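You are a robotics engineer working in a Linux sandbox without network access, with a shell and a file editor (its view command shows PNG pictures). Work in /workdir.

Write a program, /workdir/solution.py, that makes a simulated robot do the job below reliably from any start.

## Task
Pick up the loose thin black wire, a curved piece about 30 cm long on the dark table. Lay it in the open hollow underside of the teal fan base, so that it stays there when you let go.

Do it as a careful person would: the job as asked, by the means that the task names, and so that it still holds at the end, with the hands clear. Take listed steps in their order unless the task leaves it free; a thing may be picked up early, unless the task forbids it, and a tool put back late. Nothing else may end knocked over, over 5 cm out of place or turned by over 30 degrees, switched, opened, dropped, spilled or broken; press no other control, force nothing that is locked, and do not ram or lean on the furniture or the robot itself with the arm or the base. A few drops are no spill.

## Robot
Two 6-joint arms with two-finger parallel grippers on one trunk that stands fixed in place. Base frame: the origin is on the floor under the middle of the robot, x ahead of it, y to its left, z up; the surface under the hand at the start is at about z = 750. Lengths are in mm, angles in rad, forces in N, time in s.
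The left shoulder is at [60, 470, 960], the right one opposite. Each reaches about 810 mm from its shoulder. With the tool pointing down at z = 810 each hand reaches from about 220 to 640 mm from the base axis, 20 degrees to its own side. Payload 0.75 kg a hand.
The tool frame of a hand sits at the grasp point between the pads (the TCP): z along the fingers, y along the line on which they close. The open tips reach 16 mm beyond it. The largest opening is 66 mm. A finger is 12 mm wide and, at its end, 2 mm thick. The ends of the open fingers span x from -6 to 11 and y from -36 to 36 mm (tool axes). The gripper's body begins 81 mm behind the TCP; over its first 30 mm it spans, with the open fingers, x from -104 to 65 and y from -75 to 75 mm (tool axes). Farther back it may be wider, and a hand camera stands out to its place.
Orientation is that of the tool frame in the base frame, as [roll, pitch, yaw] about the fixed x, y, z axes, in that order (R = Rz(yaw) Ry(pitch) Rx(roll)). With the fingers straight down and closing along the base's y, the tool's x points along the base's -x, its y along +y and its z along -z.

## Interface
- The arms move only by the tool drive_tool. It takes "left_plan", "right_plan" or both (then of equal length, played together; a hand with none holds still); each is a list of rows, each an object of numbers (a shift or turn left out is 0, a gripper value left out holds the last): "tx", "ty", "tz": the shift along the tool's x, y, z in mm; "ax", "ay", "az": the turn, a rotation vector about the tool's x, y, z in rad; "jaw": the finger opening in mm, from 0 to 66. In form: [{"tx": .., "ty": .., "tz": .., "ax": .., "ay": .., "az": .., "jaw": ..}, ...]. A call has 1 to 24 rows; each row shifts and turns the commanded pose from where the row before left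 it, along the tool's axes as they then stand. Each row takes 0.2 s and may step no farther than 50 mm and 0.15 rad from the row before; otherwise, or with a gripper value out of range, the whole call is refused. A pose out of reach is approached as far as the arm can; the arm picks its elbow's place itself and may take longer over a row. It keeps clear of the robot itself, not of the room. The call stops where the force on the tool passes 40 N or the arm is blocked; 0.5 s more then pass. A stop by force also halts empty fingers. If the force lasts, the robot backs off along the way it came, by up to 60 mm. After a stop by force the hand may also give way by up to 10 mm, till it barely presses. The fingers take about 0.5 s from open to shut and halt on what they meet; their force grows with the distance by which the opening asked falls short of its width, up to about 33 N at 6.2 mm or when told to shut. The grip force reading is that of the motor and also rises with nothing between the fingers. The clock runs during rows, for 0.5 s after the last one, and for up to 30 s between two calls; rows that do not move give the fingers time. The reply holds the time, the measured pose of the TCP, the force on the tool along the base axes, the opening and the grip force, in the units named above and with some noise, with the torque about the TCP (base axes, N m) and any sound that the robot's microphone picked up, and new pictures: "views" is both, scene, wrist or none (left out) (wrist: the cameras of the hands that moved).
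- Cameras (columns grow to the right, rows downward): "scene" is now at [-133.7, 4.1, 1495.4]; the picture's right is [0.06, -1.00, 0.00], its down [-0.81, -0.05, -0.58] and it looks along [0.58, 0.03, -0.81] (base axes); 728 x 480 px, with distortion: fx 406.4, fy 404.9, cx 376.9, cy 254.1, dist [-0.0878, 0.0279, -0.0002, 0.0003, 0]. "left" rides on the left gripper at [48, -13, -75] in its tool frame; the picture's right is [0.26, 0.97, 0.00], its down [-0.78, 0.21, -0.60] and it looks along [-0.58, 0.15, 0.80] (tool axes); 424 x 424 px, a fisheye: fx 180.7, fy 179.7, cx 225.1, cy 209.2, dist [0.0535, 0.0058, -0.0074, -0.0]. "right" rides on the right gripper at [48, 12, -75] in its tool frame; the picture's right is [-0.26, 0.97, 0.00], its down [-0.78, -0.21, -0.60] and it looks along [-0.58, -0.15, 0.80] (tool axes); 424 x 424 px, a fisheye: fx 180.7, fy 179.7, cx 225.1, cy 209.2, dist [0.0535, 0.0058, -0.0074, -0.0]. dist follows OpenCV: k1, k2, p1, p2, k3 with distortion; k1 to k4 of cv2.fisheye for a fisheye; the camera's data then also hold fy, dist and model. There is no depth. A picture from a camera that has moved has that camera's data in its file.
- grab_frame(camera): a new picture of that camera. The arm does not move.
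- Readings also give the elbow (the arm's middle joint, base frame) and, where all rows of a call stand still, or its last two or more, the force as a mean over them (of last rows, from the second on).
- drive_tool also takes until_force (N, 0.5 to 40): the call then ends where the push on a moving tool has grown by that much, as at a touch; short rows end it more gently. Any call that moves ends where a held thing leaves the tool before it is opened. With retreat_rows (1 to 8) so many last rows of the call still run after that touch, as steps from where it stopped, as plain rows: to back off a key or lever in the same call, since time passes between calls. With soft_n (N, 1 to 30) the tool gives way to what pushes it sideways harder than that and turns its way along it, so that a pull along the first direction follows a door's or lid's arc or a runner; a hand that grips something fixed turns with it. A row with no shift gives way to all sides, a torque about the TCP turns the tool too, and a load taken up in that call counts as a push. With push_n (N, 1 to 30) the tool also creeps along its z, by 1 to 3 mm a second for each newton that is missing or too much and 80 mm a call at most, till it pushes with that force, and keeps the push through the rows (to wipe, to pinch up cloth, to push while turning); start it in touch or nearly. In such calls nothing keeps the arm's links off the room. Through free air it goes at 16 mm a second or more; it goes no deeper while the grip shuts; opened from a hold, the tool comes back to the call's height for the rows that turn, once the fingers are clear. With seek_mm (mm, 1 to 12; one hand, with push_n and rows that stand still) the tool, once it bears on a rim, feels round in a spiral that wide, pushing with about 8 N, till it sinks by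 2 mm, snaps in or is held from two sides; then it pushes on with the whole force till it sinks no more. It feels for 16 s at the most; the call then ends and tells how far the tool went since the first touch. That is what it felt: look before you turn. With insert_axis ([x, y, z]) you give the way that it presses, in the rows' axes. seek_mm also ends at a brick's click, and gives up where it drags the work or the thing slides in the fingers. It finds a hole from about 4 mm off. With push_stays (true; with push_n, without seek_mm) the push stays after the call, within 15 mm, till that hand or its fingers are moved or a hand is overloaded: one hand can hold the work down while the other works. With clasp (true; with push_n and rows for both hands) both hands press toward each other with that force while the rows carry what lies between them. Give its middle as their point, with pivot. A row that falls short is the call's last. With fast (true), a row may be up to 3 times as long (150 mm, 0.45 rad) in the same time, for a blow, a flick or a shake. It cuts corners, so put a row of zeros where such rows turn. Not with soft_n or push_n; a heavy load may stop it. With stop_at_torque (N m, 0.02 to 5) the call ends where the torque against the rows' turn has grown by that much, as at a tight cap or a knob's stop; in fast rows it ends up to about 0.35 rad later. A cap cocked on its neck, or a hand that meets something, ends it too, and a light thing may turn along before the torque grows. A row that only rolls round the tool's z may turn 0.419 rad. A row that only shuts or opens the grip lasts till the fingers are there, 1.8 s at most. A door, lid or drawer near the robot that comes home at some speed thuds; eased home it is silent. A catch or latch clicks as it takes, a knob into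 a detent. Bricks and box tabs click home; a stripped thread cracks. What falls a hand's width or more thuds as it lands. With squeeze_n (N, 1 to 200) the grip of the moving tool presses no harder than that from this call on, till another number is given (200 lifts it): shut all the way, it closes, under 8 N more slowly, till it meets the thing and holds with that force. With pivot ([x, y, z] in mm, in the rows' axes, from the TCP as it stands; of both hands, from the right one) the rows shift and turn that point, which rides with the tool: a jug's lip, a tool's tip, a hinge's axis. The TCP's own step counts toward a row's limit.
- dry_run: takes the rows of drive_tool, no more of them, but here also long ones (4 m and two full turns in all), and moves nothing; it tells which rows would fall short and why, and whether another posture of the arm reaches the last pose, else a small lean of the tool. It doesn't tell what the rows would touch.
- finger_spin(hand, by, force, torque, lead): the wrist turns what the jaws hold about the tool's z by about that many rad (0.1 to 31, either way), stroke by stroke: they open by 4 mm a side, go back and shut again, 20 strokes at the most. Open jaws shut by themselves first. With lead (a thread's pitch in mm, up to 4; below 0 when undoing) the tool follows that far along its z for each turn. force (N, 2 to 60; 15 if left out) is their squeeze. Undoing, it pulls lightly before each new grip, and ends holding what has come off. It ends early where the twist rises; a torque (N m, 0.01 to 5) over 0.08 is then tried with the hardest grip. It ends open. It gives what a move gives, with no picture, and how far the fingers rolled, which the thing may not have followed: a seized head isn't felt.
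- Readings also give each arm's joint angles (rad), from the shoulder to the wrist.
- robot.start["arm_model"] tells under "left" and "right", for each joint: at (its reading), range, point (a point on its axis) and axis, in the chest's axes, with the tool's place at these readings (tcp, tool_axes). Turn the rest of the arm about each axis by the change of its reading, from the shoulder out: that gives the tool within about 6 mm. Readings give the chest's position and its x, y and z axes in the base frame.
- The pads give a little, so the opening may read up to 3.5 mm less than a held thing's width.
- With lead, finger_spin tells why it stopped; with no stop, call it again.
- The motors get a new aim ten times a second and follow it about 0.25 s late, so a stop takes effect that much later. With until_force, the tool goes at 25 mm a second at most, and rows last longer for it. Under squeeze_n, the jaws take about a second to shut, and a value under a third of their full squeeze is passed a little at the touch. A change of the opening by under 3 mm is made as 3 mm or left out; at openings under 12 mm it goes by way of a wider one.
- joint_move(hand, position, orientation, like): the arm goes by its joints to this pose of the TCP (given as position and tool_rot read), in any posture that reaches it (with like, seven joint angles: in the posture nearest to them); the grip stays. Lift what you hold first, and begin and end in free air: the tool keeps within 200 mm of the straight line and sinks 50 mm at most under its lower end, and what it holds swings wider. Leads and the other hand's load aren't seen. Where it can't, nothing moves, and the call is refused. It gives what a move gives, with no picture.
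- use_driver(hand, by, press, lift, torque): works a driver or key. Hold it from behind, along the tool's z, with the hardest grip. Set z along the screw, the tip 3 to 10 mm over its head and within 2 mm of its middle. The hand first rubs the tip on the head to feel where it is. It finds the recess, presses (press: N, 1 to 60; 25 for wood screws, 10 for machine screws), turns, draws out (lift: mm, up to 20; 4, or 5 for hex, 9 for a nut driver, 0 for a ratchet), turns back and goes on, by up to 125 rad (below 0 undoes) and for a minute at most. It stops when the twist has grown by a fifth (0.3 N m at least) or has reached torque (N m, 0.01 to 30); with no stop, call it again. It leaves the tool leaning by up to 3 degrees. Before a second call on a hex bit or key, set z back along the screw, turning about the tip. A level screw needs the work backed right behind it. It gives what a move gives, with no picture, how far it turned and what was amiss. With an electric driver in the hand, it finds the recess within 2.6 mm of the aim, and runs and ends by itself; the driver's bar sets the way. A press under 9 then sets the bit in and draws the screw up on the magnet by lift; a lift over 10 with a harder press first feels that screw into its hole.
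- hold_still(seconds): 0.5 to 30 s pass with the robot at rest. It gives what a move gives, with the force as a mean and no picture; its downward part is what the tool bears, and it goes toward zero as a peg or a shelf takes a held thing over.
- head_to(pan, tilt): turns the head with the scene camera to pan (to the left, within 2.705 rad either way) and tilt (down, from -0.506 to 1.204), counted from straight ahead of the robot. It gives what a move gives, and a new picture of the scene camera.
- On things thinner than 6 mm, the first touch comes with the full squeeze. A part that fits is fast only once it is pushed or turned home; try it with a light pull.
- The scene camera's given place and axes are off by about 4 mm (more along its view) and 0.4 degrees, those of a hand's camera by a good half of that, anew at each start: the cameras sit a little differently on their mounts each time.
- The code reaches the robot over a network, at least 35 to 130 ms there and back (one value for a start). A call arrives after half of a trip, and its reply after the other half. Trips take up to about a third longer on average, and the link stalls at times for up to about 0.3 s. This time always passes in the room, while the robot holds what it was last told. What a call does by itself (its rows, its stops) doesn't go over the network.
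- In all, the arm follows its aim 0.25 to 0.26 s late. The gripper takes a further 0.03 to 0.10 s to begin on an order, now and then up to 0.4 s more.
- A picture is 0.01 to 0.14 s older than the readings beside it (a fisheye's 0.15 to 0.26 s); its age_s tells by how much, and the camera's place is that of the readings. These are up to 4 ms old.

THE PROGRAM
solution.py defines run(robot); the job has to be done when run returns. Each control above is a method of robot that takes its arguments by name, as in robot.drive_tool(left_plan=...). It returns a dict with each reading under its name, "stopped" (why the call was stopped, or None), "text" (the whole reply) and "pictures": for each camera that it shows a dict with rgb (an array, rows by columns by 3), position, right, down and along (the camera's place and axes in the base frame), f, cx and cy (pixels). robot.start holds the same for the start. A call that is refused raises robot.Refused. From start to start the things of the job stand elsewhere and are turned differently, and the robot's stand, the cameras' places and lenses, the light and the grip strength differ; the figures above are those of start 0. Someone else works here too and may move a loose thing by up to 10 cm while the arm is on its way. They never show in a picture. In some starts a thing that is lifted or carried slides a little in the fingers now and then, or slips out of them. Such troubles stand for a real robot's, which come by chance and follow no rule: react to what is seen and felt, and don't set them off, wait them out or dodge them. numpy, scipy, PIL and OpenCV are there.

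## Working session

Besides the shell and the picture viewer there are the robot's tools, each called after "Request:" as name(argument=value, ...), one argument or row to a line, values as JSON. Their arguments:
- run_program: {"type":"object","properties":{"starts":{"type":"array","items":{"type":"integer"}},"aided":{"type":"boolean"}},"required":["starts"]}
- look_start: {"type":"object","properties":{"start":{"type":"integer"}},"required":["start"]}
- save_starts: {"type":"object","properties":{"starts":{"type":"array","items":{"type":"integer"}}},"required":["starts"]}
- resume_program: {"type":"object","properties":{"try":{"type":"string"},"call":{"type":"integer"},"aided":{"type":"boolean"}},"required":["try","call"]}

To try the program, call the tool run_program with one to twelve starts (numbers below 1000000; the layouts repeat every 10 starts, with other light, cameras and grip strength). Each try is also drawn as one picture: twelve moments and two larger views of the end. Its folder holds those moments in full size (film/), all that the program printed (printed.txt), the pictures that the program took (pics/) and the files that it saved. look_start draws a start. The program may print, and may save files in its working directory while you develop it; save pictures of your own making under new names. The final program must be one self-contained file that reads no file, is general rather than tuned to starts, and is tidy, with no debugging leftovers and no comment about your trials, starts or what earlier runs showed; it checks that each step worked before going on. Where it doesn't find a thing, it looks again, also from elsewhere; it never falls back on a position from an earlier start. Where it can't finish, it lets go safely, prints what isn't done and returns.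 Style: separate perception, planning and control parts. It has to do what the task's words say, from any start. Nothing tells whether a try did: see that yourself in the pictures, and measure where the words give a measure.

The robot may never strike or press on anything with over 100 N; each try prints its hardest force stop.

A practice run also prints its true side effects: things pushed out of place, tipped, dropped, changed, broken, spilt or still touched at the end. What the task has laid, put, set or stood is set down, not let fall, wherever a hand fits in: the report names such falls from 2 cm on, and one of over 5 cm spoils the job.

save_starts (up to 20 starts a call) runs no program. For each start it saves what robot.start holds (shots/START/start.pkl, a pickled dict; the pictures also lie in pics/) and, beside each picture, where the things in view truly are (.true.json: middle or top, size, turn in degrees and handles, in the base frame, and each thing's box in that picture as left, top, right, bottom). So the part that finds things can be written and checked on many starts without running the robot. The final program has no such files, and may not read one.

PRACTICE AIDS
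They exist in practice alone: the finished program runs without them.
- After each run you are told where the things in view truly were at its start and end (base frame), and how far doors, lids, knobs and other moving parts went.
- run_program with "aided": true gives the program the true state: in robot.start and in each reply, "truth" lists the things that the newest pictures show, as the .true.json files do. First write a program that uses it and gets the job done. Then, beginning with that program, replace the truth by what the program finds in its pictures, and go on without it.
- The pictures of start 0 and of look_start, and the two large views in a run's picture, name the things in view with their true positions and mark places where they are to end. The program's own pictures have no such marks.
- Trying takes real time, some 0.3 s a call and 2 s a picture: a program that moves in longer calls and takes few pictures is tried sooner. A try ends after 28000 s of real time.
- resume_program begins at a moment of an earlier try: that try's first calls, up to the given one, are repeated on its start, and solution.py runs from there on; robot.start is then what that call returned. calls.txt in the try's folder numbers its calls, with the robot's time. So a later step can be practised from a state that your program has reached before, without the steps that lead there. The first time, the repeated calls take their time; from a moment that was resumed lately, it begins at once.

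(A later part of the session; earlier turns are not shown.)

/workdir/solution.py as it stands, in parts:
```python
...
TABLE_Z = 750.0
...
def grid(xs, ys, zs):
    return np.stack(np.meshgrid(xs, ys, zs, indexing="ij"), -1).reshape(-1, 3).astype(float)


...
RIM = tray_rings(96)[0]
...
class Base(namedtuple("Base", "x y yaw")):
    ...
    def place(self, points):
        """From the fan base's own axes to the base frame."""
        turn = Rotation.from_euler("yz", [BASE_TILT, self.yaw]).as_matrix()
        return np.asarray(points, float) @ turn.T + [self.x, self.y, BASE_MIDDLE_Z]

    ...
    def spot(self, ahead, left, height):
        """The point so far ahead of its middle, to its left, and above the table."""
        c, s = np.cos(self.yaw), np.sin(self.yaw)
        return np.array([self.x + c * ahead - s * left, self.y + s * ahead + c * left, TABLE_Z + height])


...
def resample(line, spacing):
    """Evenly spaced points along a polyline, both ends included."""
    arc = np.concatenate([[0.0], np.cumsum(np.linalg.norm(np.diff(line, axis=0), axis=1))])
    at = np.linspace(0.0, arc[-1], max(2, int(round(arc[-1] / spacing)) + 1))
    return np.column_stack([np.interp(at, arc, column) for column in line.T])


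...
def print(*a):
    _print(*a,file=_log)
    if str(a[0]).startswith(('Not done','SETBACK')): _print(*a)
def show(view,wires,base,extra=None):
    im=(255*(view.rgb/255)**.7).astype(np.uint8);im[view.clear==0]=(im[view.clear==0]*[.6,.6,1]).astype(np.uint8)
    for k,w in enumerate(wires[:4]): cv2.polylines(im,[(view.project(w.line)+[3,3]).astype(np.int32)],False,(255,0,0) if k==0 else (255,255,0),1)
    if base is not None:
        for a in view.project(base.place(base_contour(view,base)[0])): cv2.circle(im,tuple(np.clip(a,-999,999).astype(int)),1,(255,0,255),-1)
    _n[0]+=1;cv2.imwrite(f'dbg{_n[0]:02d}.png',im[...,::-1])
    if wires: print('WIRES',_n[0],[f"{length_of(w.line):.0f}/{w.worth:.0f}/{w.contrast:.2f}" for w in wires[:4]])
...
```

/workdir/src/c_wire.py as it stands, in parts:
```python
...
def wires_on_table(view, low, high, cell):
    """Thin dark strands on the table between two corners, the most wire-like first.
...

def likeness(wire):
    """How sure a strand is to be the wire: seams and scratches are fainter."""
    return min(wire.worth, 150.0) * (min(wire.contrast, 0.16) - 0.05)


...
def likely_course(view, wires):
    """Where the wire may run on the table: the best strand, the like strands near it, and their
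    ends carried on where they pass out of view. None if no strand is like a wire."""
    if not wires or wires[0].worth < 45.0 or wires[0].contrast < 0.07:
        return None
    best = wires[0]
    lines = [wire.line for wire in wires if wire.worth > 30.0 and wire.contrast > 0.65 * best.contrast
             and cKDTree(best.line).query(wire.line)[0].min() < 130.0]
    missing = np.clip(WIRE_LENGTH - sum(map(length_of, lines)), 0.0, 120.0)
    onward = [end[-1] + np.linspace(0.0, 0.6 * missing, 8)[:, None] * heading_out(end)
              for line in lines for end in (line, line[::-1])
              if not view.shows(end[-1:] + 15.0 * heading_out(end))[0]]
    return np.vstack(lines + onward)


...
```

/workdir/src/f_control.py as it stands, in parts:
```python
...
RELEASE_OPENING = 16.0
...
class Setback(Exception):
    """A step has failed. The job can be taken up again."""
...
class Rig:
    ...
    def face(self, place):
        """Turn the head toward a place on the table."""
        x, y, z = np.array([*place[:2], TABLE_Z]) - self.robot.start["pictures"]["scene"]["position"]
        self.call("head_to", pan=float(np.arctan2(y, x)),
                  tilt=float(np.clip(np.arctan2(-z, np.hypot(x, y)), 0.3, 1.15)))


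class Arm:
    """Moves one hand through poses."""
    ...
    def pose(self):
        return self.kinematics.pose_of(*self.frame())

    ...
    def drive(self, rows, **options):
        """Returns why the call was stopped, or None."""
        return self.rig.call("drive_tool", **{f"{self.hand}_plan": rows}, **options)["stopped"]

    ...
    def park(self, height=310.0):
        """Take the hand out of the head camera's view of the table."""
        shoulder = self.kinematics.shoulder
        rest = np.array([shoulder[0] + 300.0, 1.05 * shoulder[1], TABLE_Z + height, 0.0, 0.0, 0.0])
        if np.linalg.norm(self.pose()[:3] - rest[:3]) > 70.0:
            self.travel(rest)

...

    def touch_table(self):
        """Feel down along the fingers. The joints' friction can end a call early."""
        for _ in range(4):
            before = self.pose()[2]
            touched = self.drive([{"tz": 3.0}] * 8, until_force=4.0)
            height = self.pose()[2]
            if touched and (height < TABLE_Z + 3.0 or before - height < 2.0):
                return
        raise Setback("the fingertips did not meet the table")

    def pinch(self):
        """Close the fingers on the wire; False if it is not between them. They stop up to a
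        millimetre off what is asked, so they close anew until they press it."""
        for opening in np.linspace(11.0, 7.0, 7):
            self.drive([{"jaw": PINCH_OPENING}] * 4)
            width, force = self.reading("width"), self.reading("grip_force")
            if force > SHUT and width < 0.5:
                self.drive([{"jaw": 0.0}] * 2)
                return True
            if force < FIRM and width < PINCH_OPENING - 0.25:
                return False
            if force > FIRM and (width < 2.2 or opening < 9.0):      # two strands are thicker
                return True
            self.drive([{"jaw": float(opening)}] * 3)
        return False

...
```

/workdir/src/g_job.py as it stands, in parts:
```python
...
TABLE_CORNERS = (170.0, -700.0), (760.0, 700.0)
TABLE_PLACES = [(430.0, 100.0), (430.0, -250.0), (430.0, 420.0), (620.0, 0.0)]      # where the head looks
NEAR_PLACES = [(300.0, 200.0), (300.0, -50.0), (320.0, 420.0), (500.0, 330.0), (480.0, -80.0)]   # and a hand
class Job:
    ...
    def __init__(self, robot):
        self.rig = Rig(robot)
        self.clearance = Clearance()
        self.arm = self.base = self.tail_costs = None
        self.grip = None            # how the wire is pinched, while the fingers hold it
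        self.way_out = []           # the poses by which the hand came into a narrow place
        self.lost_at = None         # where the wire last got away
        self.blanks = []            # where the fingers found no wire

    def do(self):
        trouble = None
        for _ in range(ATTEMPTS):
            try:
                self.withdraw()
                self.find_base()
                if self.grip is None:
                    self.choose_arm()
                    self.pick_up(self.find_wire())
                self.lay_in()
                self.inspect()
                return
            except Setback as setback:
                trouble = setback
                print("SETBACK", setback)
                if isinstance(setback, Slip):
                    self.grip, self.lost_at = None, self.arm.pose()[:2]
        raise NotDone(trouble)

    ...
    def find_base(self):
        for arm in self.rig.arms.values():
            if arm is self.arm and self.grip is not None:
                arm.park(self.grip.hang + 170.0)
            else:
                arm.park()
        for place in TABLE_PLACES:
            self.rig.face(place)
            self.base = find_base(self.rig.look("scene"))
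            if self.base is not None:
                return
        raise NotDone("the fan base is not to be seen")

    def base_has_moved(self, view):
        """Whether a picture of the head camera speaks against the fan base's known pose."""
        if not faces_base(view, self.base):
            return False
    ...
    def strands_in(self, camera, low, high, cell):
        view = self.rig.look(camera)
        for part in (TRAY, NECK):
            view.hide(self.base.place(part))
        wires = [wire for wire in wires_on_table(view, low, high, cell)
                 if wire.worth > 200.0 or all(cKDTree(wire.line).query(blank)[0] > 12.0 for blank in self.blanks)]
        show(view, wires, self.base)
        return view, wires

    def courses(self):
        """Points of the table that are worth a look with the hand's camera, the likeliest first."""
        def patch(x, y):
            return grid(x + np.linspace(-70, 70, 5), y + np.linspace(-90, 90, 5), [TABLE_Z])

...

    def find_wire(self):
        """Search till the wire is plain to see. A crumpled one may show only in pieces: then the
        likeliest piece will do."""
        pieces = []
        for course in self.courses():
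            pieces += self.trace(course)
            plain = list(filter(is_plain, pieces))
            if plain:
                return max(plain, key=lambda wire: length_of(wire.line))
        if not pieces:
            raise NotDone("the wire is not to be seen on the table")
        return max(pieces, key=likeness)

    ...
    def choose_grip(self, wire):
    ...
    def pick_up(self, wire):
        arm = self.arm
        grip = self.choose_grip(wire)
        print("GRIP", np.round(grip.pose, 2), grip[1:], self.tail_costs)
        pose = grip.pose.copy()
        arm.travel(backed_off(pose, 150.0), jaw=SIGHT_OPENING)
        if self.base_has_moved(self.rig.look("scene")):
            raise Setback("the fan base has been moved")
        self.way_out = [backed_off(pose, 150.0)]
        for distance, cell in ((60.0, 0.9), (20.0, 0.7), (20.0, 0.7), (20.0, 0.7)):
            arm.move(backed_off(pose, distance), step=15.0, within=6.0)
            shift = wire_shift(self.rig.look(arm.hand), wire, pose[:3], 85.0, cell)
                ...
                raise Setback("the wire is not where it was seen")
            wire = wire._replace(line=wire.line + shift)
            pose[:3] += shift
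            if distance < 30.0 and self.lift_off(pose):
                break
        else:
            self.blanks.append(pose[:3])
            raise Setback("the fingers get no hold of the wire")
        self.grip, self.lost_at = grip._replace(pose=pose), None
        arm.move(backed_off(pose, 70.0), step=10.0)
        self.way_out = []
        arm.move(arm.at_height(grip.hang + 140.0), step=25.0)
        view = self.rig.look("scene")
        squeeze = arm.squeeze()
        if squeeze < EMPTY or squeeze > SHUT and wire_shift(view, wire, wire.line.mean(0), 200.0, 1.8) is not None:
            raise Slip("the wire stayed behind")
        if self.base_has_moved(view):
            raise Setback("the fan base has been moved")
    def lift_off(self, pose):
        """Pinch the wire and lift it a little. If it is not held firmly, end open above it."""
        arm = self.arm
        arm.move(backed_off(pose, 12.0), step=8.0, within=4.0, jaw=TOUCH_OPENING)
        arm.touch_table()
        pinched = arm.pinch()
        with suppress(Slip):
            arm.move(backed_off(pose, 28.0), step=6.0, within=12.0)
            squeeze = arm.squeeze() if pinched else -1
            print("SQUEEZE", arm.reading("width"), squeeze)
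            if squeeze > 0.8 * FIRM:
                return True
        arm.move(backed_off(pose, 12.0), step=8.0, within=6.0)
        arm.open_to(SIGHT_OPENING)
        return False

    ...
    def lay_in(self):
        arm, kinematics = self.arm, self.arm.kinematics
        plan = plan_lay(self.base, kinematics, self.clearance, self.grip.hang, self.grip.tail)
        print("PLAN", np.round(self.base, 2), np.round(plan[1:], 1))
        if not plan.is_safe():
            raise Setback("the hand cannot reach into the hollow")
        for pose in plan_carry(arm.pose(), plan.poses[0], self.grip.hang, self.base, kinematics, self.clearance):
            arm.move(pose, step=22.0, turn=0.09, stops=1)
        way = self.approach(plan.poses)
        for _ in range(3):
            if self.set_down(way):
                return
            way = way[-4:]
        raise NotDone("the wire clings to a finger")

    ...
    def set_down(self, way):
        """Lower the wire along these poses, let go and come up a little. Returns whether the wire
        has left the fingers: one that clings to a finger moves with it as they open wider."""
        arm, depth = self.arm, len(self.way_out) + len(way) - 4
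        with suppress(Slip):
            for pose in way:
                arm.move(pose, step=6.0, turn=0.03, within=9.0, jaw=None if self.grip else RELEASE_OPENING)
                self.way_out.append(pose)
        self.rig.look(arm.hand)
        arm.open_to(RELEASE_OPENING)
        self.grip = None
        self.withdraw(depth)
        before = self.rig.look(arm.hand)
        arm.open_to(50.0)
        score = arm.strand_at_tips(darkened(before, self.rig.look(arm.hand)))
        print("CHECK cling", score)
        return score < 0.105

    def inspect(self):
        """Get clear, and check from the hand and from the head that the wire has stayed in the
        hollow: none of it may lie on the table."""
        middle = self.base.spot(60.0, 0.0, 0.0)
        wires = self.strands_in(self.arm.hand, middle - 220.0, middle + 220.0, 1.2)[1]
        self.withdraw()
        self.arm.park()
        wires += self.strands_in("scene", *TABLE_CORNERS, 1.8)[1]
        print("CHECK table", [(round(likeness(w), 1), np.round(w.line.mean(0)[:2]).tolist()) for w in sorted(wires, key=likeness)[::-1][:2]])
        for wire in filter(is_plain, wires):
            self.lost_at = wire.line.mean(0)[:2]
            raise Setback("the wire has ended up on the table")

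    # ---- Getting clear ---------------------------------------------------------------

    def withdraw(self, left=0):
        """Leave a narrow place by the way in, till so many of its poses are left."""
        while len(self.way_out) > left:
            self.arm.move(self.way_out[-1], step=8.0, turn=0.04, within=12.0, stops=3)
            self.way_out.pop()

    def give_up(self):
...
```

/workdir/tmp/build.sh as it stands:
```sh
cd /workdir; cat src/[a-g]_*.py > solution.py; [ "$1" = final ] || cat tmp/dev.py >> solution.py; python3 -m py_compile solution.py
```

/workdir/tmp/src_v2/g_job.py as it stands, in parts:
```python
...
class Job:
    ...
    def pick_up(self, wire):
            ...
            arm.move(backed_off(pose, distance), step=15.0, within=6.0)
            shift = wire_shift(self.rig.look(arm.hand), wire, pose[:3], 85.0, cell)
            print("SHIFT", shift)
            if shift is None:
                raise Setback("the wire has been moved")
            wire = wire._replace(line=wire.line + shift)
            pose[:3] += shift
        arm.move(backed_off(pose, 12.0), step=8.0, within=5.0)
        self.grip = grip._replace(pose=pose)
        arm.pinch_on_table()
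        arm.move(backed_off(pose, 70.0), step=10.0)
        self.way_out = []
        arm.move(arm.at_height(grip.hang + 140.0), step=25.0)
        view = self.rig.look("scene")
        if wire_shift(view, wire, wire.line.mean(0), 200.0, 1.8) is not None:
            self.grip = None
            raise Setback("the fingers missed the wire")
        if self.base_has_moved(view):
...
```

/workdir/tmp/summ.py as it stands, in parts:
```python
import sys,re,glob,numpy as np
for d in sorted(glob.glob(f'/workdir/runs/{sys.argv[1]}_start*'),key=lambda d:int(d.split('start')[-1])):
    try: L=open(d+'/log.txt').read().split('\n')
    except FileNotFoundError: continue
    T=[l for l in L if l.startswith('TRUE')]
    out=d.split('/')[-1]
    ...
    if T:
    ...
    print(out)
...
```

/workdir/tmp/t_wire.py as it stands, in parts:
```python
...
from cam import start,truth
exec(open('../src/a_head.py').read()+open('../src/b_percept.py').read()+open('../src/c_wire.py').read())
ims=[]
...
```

View /workdir/tmp/m.png

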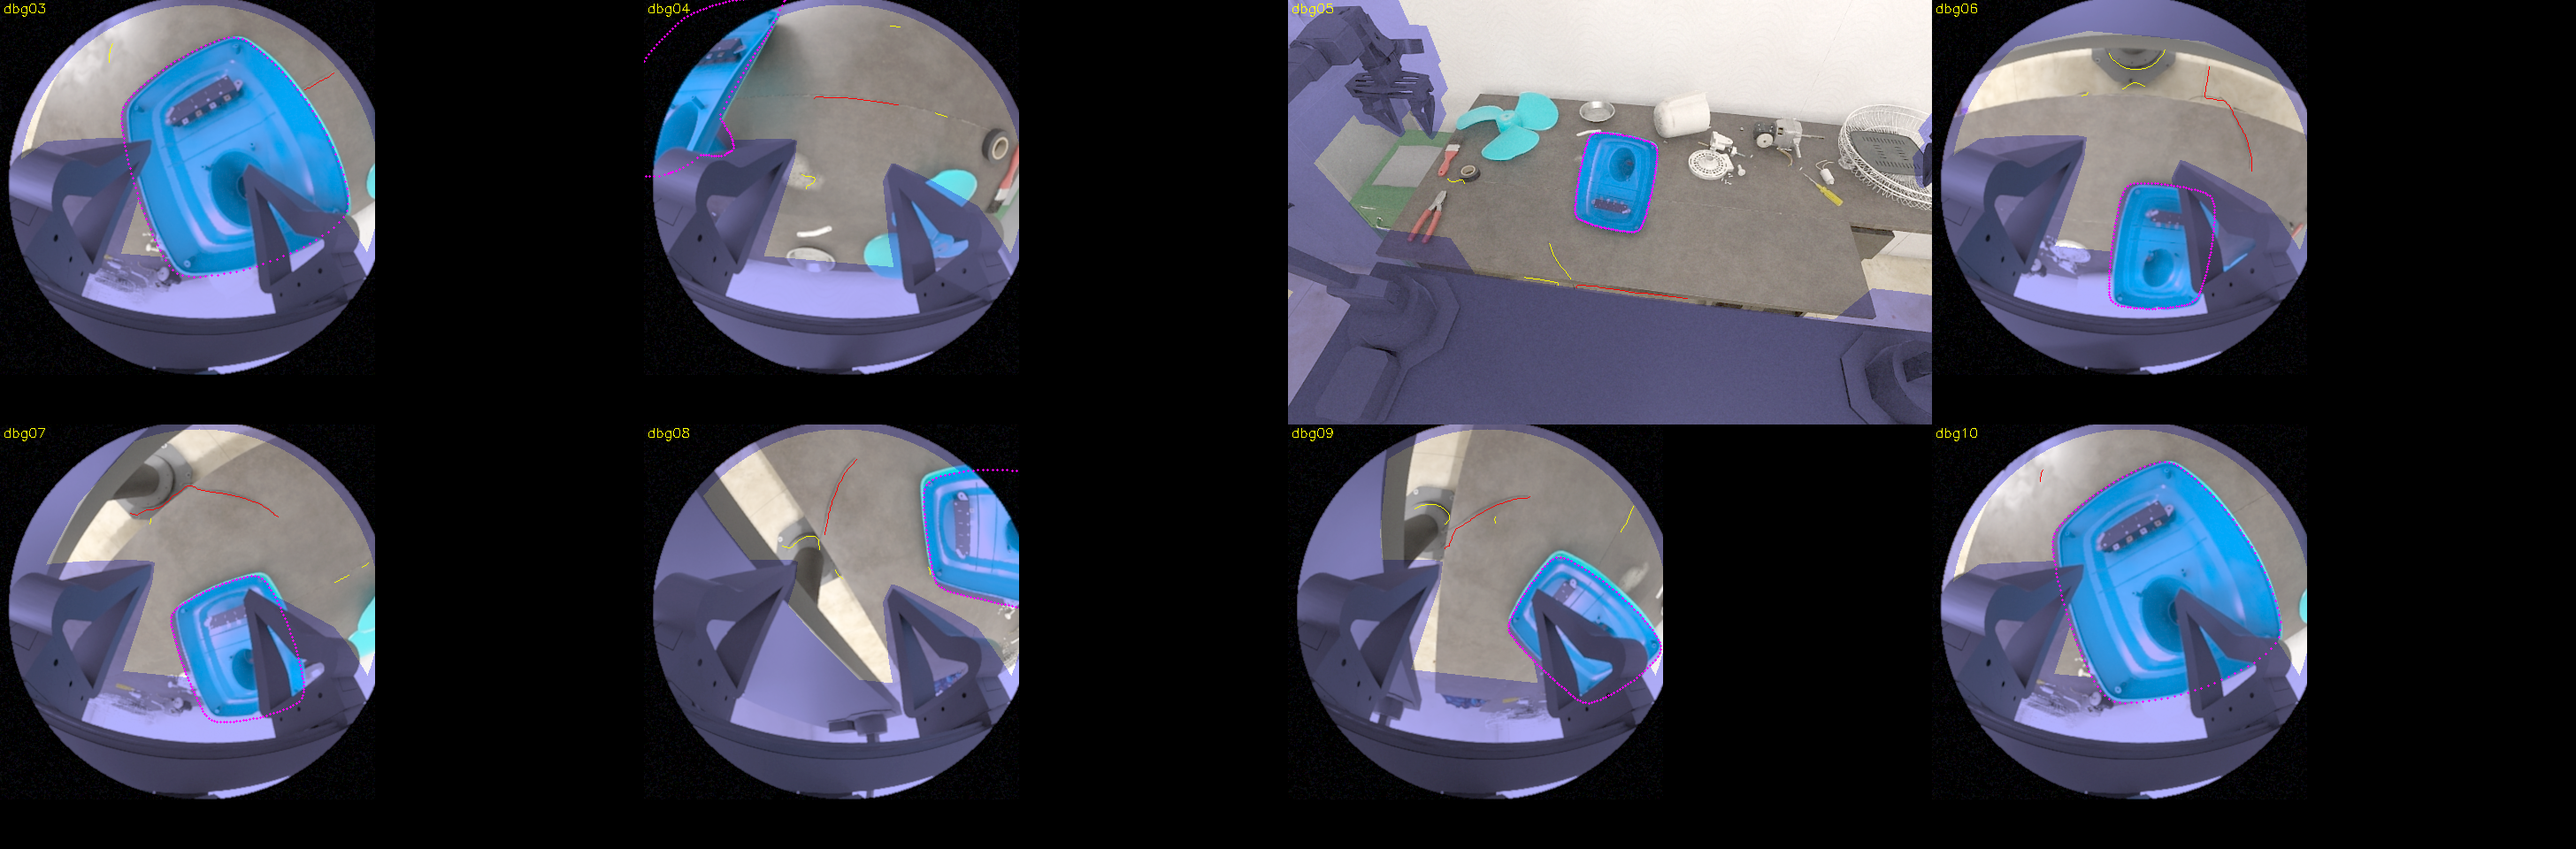

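```bash
cd /workdir && python3 - <<'EOF'
def rep(s,a,b):
    assert s.count(a)==1,(a,s.count(a));return s.replace(a,b)
p='src/g_job.py';s=open(p).read()
s=rep(s,"        self.lost_at = None         # where the wire last got away\n","        self.trail = None           # where the wire has lain or may have fallen\n")
s=rep(s,"                    self.grip, self.lost_at = None, self.arm.pose()[:2]\n",
"                    self.grip, self.trail = None, resample(np.array([self.grip.pose, self.arm.pose()])[:, :3], 40.0)\n")
s=rep(s,'''        wires = [wire for wire in wires_on_table(view, low, high, cell)
                 if wire.worth > 200.0 or all(cKDTree(wire.line).query(blank)[0] > 12.0 for blank in self.blanks)]
        show(view, wires, self.base)
        return view, wires
''','''        wires = list(filter(self.may_be_wire, wires_on_table(view, low, high, cell)))
        show(view, wires, self.base)
        return view, wires

    def may_be_wire(self, wire):
        """Seams and the rims of other things show like short pieces of the wire, so these count
        only near where it has been."""
        near = self.trail is None or distance_to(wire, self.trail) < 120.0
        return wire.worth > 200.0 or near and all(distance_to(wire, [blank]) > 12.0 for blank in self.blanks)
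''')
a=s.index('        def patch(x, y)');b=s.index('    def find_wire')
s=s[:a]+'''        for place in TABLE_PLACES:
            self.arm.park()
            self.rig.face(place)
            course = likely_course(*self.strands_in("scene", *TABLE_CORNERS, 1.8))
            if course is not None:
                yield course
        for x, y, *_ in NEAR_PLACES if self.trail is None else resample(self.trail, 130.0):
            yield grid(x + np.linspace(-70, 70, 5), y + np.linspace(-90, 90, 5), [TABLE_Z])

'''+s[b:]
s=rep(s,'''        grip = self.choose_grip(wire)
''','''        self.trail = wire.line
        grip = self.choose_grip(wire)
''')
s=rep(s,"        self.grip, self.lost_at = grip._replace(pose=pose), None\n","        self.grip = grip._replace(pose=pose)\n")
s=rep(s,'''        arm.touch_table()
        pinched''','''        if not arm.touch_table():
            self.blanks.append(pose[:3])
            raise Setback("the fingertips do not get down to the table")
        pinched''')
s=rep(s,'''        for _ in range(3):
            if self.set_down(way):
                return
            way = way[-4:]
''','''        for _ in range(6):
            if self.set_down(way):
                return
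            arm.shut()          # a squeeze lets the wire spring off the pad that it clings to
            way = way[-4:]
''')
s=rep(s,", jaw=None if self.grip else RELEASE_OPENING)",")")
a=s.index('    def inspect');b=s.index('    # ---- Getting clear')
s=s[:a]+'''    def inspect(self):
        """Get clear, and check from the hand and from the head that none of the wire has come out
        over the rim."""
        middle = self.base.spot(60.0, 0.0, 0.0)
        self.trail = self.base.place(RIM)
        wires = self.strands_in(self.arm.hand, middle - 240.0, middle + 240.0, 1.2)[1]
        self.withdraw()
        self.arm.park()
        wires += self.strands_in("scene", middle - 300.0, middle + 300.0, 1.8)[1]
        print("CHECK table", [(round(float(likeness(w)), 1), round(distance_to(w, self.trail))) for w in sorted(wires, key=likeness)[::-1][:2]])
        for wire in filter(is_plain, wires):
            if distance_to(wire, self.base.place(RIM)) < 45.0:
                self.trail = wire.line
                raise Setback("the wire has not stayed in the hollow")

'''+s[b:]
open(p,'w').write(s)

p='src/c_wire.py';s=open(p).read()
s=rep(s,'''def likeness(wire):''','''def distance_to(wire, points):
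    """How near a strand comes to these points, seen from above."""
    return cKDTree(wire.line[:, :2]).query(np.asarray(points)[:, :2])[0].min()


def likeness(wire):''')
s=rep(s,"cKDTree(best.line).query(wire.line)[0].min() < 130.0","distance_to(wire, best.line) < 130.0")
open(p,'w').write(s)

p='src/f_control.py';s=open(p).read()
s=rep(s,'''        """Feel down along the fingers. The joints' friction can end a call early."""''','''        """Feel down along the fingers; False if they meet something else or nothing.
        The joints' friction can end a call early."""''')
s=rep(s,'''                return
        raise Setback("the fingertips did not meet the table")
''','''                return height < TABLE_Z + 10.0
        return False
''')
s=rep(s,'''    def touch_table''','''    def shut(self):
        self.drive([{"jaw": 0.0}] * 4)

    def touch_table''')
s=rep(s,'''                self.drive([{"jaw": 0.0}] * 2)
''','''                self.shut()
''')
open(p,'w').write(s)
print('edited')
EOF
cat > tmp/hook_hard.py <<'EOF'
_pinch=Arm.pinch
def _hard(self):
    ok=_pinch(self)
    if ok: self.shut()
    return ok
Arm.pinch=_hard
EOF
sh tmp/build.sh; cat tmp/hook_hard.py >> solution.py; python3 -m py_compile solution.py && echo ok
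```

```text
edited
ok
```

```bash
cd /workdir && sed -i 's/if isinstance(setback, Slip):/if isinstance(setback, Slip) and self.grip is not None:/' src/g_job.py && sh tmp/build.sh; cat tmp/hook_hard.py >> solution.py; python3 -m py_compile solution.py && echo ok
```

```text
ok
```

Request:
run_program(
  starts=[31,32,33,35,40,41,46,49],
  aided=true,
)

```text
start 31: the program ran to its end; ended at 105 s after 66 calls; force stops 0; side effects: none; picture: runs/023_start31/film.png
truly, at the start (base frame, mm): black wire middle [300.0, 183.0, 751.0]; fan base middle [535.0, 103.0, 785.0], turned 172.0 degrees; speed switch middle [449.0, 119.0, 789.0], turned 172.0 degrees
truly, at the end (base frame, mm): black wire middle [451.0, 127.0, 779.0]; fan base middle [535.0, 103.0, 785.0], turned 172.0 degrees; pliers middle [371.0, 592.0, 758.0], turned 0.0 degrees; insulating tape middle [540.0, 560.0, 759.0], turned -90.0 degrees; yellow screwdriver middle [624.0, -468.0, 758.0], turned -51.0 degrees; paint brush middle [610.0, 655.0, 757.0], turned 7.0 degrees; capacitor middle [669.0, -492.0, 761.0], turned -14.0 degrees
truly, parts that move: low key slides from 0 (shut) to 6 (open) mm: -0 at the start, -0 to -0 on the way, -0 at the end; medium key slides from 0 (shut) to 6 (open) mm: -0 at the start, -0 to -0 on the way, -0 at the end; off key slides from 0 (shut) to 6 (open) mm: -0 at the start, -0 to -0 on the way, -0 at the end; high key slides from 0 (shut) to 6 (open) mm: -0 at the start, -0 to -0 on the way, -0 at the end

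start 32: the program ran to its end; ended at 107 s after 69 calls; force stops 0; side effects: none; picture: runs/023_start32/film.png
truly, at the start (base frame, mm): black wire middle [300.0, 233.0, 751.0]; fan base middle [474.0, 188.0, 785.0], turned -176.0 degrees; yellow screwdriver middle [624.0, -418.0, 758.0], turned -51.0 degrees; capacitor middle [669.0, -442.0, 761.0], turned -14.0 degrees
truly, at the end (base frame, mm): black wire middle [383.0, 177.0, 779.0]; fan base middle [474.0, 188.0, 785.0], turned -176.0 degrees; yellow screwdriver middle [624.0, -418.0, 758.0], turned -51.0 degrees; pliers middle [371.0, 642.0, 758.0], turned 0.0 degrees; insulating tape middle [540.0, 610.0, 759.0], turned -90.0 degrees; capacitor middle [669.0, -442.0, 761.0], turned -14.0 degrees; high key middle [398.0, 215.0, 770.0], slid to -0.0 (shut 0.0, open 6.0); speed switch middle [387.0, 186.0, 789.0], turned -176.0 degrees; medium key middle [400.0, 196.0, 770.0], slid to -0.0 (shut 0.0, open 6.0); low key middle [401.0, 178.0, 770.0], slid to -0.0 (shut 0.0, open 6.0)
truly, parts that move: low key slides from 0 (shut) to 6 (open) mm: -0 at the start, -0 to -0 on the way, -0 at the end; medium key slides from 0 (shut) to 6 (open) mm: -0 at the start, -0 to -0 on the way, -0 at the end; off key slides from 0 (shut) to 6 (open) mm: -0 at the start, -0 to -0 on the way, -0 at the end; high key slides from 0 (shut) to 6 (open) mm: -0 at the start, -0 to -0 on the way, -0 at the end

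start 33: the program ran to its end; ended at 97 s after 65 calls; force stops 0; side effects: none; picture: runs/023_start33/film.png
truly, at the start (base frame, mm): black wire middle [300.0, 183.0, 751.0]; fan base middle [547.0, 140.0, 785.0], turned -176.0 degrees; speed switch middle [460.0, 138.0, 789.0], turned -176.0 degrees
truly, at the end (base frame, mm): black wire middle [456.0, 141.0, 776.0]; fan base middle [547.0, 140.0, 785.0], turned -176.0 degrees; pliers middle [371.0, 592.0, 758.0], turned 0.0 degrees; insulating tape middle [540.0, 560.0, 759.0], turned -90.0 degrees; yellow screwdriver middle [624.0, -468.0, 758.0], turned -51.0 degrees; paint brush middle [610.0, 655.0, 757.0], turned 7.0 degrees; capacitor middle [669.0, -492.0, 761.0], turned -14.0 degrees
truly, parts that move: medium key slides from 0 (shut) to 6 (open) mm: -0 at the start, -0 to -0 on the way, -0 at the end; off key slides from 0 (shut) to 6 (open) mm: -0 at the start, -0 to -0 on the way, -0 at the end; high key slides from 0 (shut) to 6 (open) mm: -0 at the start, -0 to -0 on the way, -0 at the end; low key slides from 0 (shut) to 6 (open) mm: -0 at the start, -0 to -0 on the way, -0 at the end

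start 35: the program ran to its end; ended at 111 s after 69 calls; force stops 0; side effects: none; picture: runs/023_start35/film.png
truly, at the start (base frame, mm): black wire middle [250.0, 233.0, 751.0]; fan base middle [481.0, 188.0, 785.0], turned 166.0 degrees; speed switch middle [397.0, 212.0, 789.0], turned 166.0 degrees; pliers middle [321.0, 642.0, 758.0], turned 0.0 degrees; insulating tape middle [490.0, 610.0, 759.0], turned -90.0 degrees; front cover middle [628.0, -94.0, 765.0], turned -74.0 degrees
truly, at the end (base frame, mm): black wire middle [407.0, 195.0, 793.0]; fan base middle [481.0, 188.0, 785.0], turned 166.0 degrees; pliers middle [321.0, 642.0, 758.0], turned 0.0 degrees; insulating tape middle [490.0, 610.0, 759.0], turned -90.0 degrees; yellow screwdriver middle [574.0, -418.0, 758.0], turned -51.0 degrees; high key middle [417.0, 236.0, 770.0], slid to -0.0 (shut 0.0, open 6.0); speed switch middle [397.0, 212.0, 789.0], turned 166.0 degrees; capacitor middle [619.0, -442.0, 761.0], turned -14.0 degrees; medium key middle [412.0, 218.0, 770.0], slid to -0.0 (shut 0.0, open 6.0); low key middle [408.0, 200.0, 770.0], slid to -0.0 (shut 0.0, open 6.0); paint brush middle [560.0, 705.0, 757.0], turned 7.0 degrees; off key middle [404.0, 182.0, 770.0], slid to -0.0 (shut 0.0, open 6.0)
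truly, parts that move: high key slides from 0 (shut) to 6 (open) mm: -0 at the start, -0 to -0 on the way, -0 at the end; low key slides from 0 (shut) to 6 (open) mm: -0 at the start, -0 to -0 on the way, -0 at the end; medium key slides from 0 (shut) to 6 (open) mm: -0 at the start, -0 to -0 on the way, -0 at the end; off key slides from 0 (shut) to 6 (open) mm: -0 at the start, -0 to -0 on the way, -0 at the end

start 40: the program ran to its end; ended at 104 s after 69 calls; force stops 0; side effects: none; picture: runs/023_start40/film.png
truly, at the start (base frame, mm): black wire middle [250.0, 233.0, 751.0]; fan base middle [562.0, 151.0, 785.0], turned -7.0 degrees
truly, at the end (base frame, mm): black wire middle [662.0, 124.0, 779.0]; fan base middle [562.0, 151.0, 785.0], turned -7.0 degrees; pliers middle [321.0, 642.0, 758.0], turned 0.0 degrees; insulating tape middle [490.0, 610.0, 759.0], turned -90.0 degrees; yellow screwdriver middle [574.0, -418.0, 758.0], turned -51.0 degrees; capacitor middle [619.0, -442.0, 761.0], turned -14.0 degrees; paint brush middle [560.0, 705.0, 757.0], turned 7.0 degrees
truly, parts that move: low key slides from 0 (shut) to 6 (open) mm: -0 at the start, -0 to -0 on the way, -0 at the end; off key slides from 0 (shut) to 6 (open) mm: -0 at the start, -0 to -0 on the way, -0 at the end; medium key slides from 0 (shut) to 6 (open) mm: -0 at the start, -0 to -0 on the way, -0 at the end; high key slides from 0 (shut) to 6 (open) mm: -0 at the start, -0 to -0 on the way, -0 at the end

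start 41: the program ran to its end; ended at 104 s after 68 calls; force stops 0; side effects: none; picture: runs/023_start41/film.png
truly, at the start (base frame, mm): black wire middle [300.0, 183.0, 751.0]; fan base middle [535.0, 103.0, 785.0], turned 172.0 degrees; speed switch middle [449.0, 119.0, 789.0], turned 172.0 degrees; pliers middle [371.0, 592.0, 758.0], turned 0.0 degrees
truly, at the end (base frame, mm): black wire middle [445.0, 125.0, 774.0]; fan base middle [535.0, 103.0, 785.0], turned 172.0 degrees; pliers middle [371.0, 592.0, 758.0], turned 0.0 degrees; insulating tape middle [540.0, 560.0, 759.0], turned -90.0 degrees; yellow screwdriver middle [624.0, -468.0, 758.0], turned -51.0 degrees; paint brush middle [610.0, 655.0, 757.0], turned 7.0 degrees; capacitor middle [669.0, -492.0, 761.0], turned -14.0 degrees
truly, parts that move: high key slides from 0 (shut) to 6 (open) mm: -0 at the start, -0 to -0 on the way, -0 at the end; low key slides from 0 (shut) to 6 (open) mm: -0 at the start, -0 to -0 on the way, -0 at the end; medium key slides from 0 (shut) to 6 (open) mm: -0 at the start, -0 to -0 on the way, -0 at the end; off key slides from 0 (shut) to 6 (open) mm: -0 at the start, -0 to -0 on the way, -0 at the end

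start 46: the program ran to its end; ended at 109 s after 69 calls; force stops 0; side effects: none; picture: runs/023_start46/film.png
truly, at the start (base frame, mm): black wire middle [250.0, 183.0, 751.0]; fan base middle [476.0, 138.0, 785.0], turned -7.0 degrees; insulating tape middle [490.0, 560.0, 759.0], turned -90.0 degrees; pliers middle [321.0, 592.0, 758.0], turned 0.0 degrees
truly, at the end (base frame, mm): black wire middle [568.0, 110.0, 776.0]; fan base middle [476.0, 138.0, 785.0], turned -7.0 degrees; pliers middle [321.0, 592.0, 758.0], turned 0.0 degrees; insulating tape middle [490.0, 560.0, 759.0], turned -90.0 degrees; yellow screwdriver middle [574.0, -468.0, 758.0], turned -51.0 degrees; capacitor middle [619.0, -492.0, 761.0], turned -14.0 degrees; paint brush middle [560.0, 655.0, 757.0], turned 7.0 degrees
truly, parts that move: low key slides from 0 (shut) to 6 (open) mm: -0 at the start, -0 to -0 on the way, -0 at the end; off key slides from 0 (shut) to 6 (open) mm: -0 at the start, -0 to -0 on the way, -0 at the end; medium key slides from 0 (shut) to 6 (open) mm: -0 at the start, -0 to -0 on the way, -0 at the end; high key slides from 0 (shut) to 6 (open) mm: -0 at the start, -0 to -0 on the way, -0 at the end

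start 49: the program ran to its end; ended at 105 s after 69 calls; force stops 0; side effects: none; picture: runs/023_start49/film.png
truly, at the start (base frame, mm): black wire middle [250.0, 283.0, 751.0]; fan base middle [516.0, 193.0, 785.0], turned 3.0 degrees; yellow screwdriver middle [574.0, -368.0, 758.0], turned -51.0 degrees; capacitor middle [619.0, -392.0, 761.0], turned -14.0 degrees; capacitor lead middle [678.0, -386.0, 755.0]; guard nut middle [703.0, -475.0, 757.0], turned -90.0 degrees; rear guard middle [704.0, -637.0, 815.0], turned -90.0 degrees; bottom plate middle [721.0, -592.0, 798.0], turned -83.0 degrees; front guard middle [704.0, -637.0, 786.0], turned -90.0 degrees; pliers middle [321.0, 692.0, 758.0], turned 0.0 degrees; white motor lead middle [700.0, -284.0, 762.0]
truly, at the end (base frame, mm): black wire middle [607.0, 185.0, 777.0]; fan base middle [516.0, 193.0, 785.0], turned 3.0 degrees; yellow screwdriver middle [574.0, -368.0, 758.0], turned -51.0 degrees; capacitor middle [619.0, -392.0, 761.0], turned -14.0 degrees; pliers middle [321.0, 692.0, 758.0], turned 0.0 degrees; insulating tape middle [490.0, 660.0, 759.0], turned -90.0 degrees; capacitor lead middle [679.0, -404.0, 755.0]; capacitor lead middle [678.0, -386.0, 755.0]; guard nut middle [703.0, -475.0, 757.0], turned -90.0 degrees; rear guard middle [704.0, -637.0, 815.0], turned -90.0 degrees; bottom plate middle [721.0, -592.0, 798.0], turned -83.0 degrees; front guard middle [704.0, -637.0, 786.0], turned -90.0 degrees; white motor lead middle [700.0, -284.0, 762.0]
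truly, parts that move: off key slides from 0 (shut) to 6 (open) mm: -0 at the start, -0 to -0 on the way, -0 at the end; low key slides from 0 (shut) to 6 (open) mm: -0 at the start, -0 to -0 on the way, -0 at the end; medium key slides from 0 (shut) to 6 (open) mm: -0 at the start, -0 to -0 on the way, -0 at the end; high key slides from 0 (shut) to 6 (open) mm: -0 at the start, -0 to -0 on the way, -0 at the end
```

```bash
cd /workdir && cat tmp/build.sh && wc -l src/*.py && python3 tmp/summ.py 023 | head -80
```

```text
cd /workdir; cat src/[a-g]_*.py > solution.py; [ "$1" = final ] || cat tmp/dev.py >> solution.py; python3 -m py_compile solution.py
  115 src/a_head.py
  208 src/b_percept.py
  228 src/c_wire.py
   23 src/d_more.py
  302 src/e_plan.py
  207 src/f_control.py
  296 src/g_job.py
 1379 total
023_start31 hang 178 sq 1.4/3.0 pinches 2 mean [87, -12, 29] d=34 top 52 maxZ 64 minZ 49 umax 109 v -55..59
      CHECK cling 0.02109877930747138
      CHECK table [(1.2, 99), (0.1, 36)]
023_start32 hang 183 sq 1.5/2.2 pinches 2 mean [92, 5, 29] d=37 top 69 maxZ 70 minZ 50 umax 127 v -53..31
      CHECK cling 0.006931311554378933
      CHECK table [(4.7, 92), (0.0, 0)]
023_start33 hang 170 sq 1.5/1.8 pinches 2 mean [91, -7, 26] d=38 top 51 maxZ 57 minZ 49 umax 96 v -43..58
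      CHECK cling 0.030289570490519207
      CHECK table [(0.7, 106), (0.0, 28)]
023_start35 hang 195 sq 1.7/0.9 pinches 2 mean [73, 11, 43] d=17 top 75 maxZ 63 minZ 49 umax 121 v -59..50
      CHECK cling 0.047295244617594615
      CHECK table [(0.7, 100), (0.3, 92)]
023_start40 hang 204 sq 1.3/1.4 pinches 2 mean [103, -15, 29] d=49 top 59 maxZ 75 minZ 60 umax 110 v -53..38
      CHECK cling 0.01393172476026747
      CHECK table [(1.3, 33), (1.2, 114)]
023_start41 hang 167 sq 1.4/2.5 pinches 3 mean [92, -9, 24] d=40 top 53 maxZ 64 minZ 49 umax 107 v -42..61
      CHECK cling 0.011037117905086942
      CHECK table [(0.0, 1), (0.0, 2)]
023_start46 hang 183 sq 1.2/2.8 pinches 3 mean [95, -17, 26] d=44 top 53 maxZ 68 minZ 49 umax 115 v -46..45
      CHECK cling 0.03852886623806424
      CHECK table [(1.2, 3), (1.0, 113)]
023_start49 hang 218 sq 1.6/1.3 pinches 2 mean [90, -13, 27] d=38 top 58 maxZ 65 minZ 52 umax 122 v -56..42
      CHECK cling 0.02958337093393008
      CHECK table [(0.7, 98), (0.5, 51)]
```

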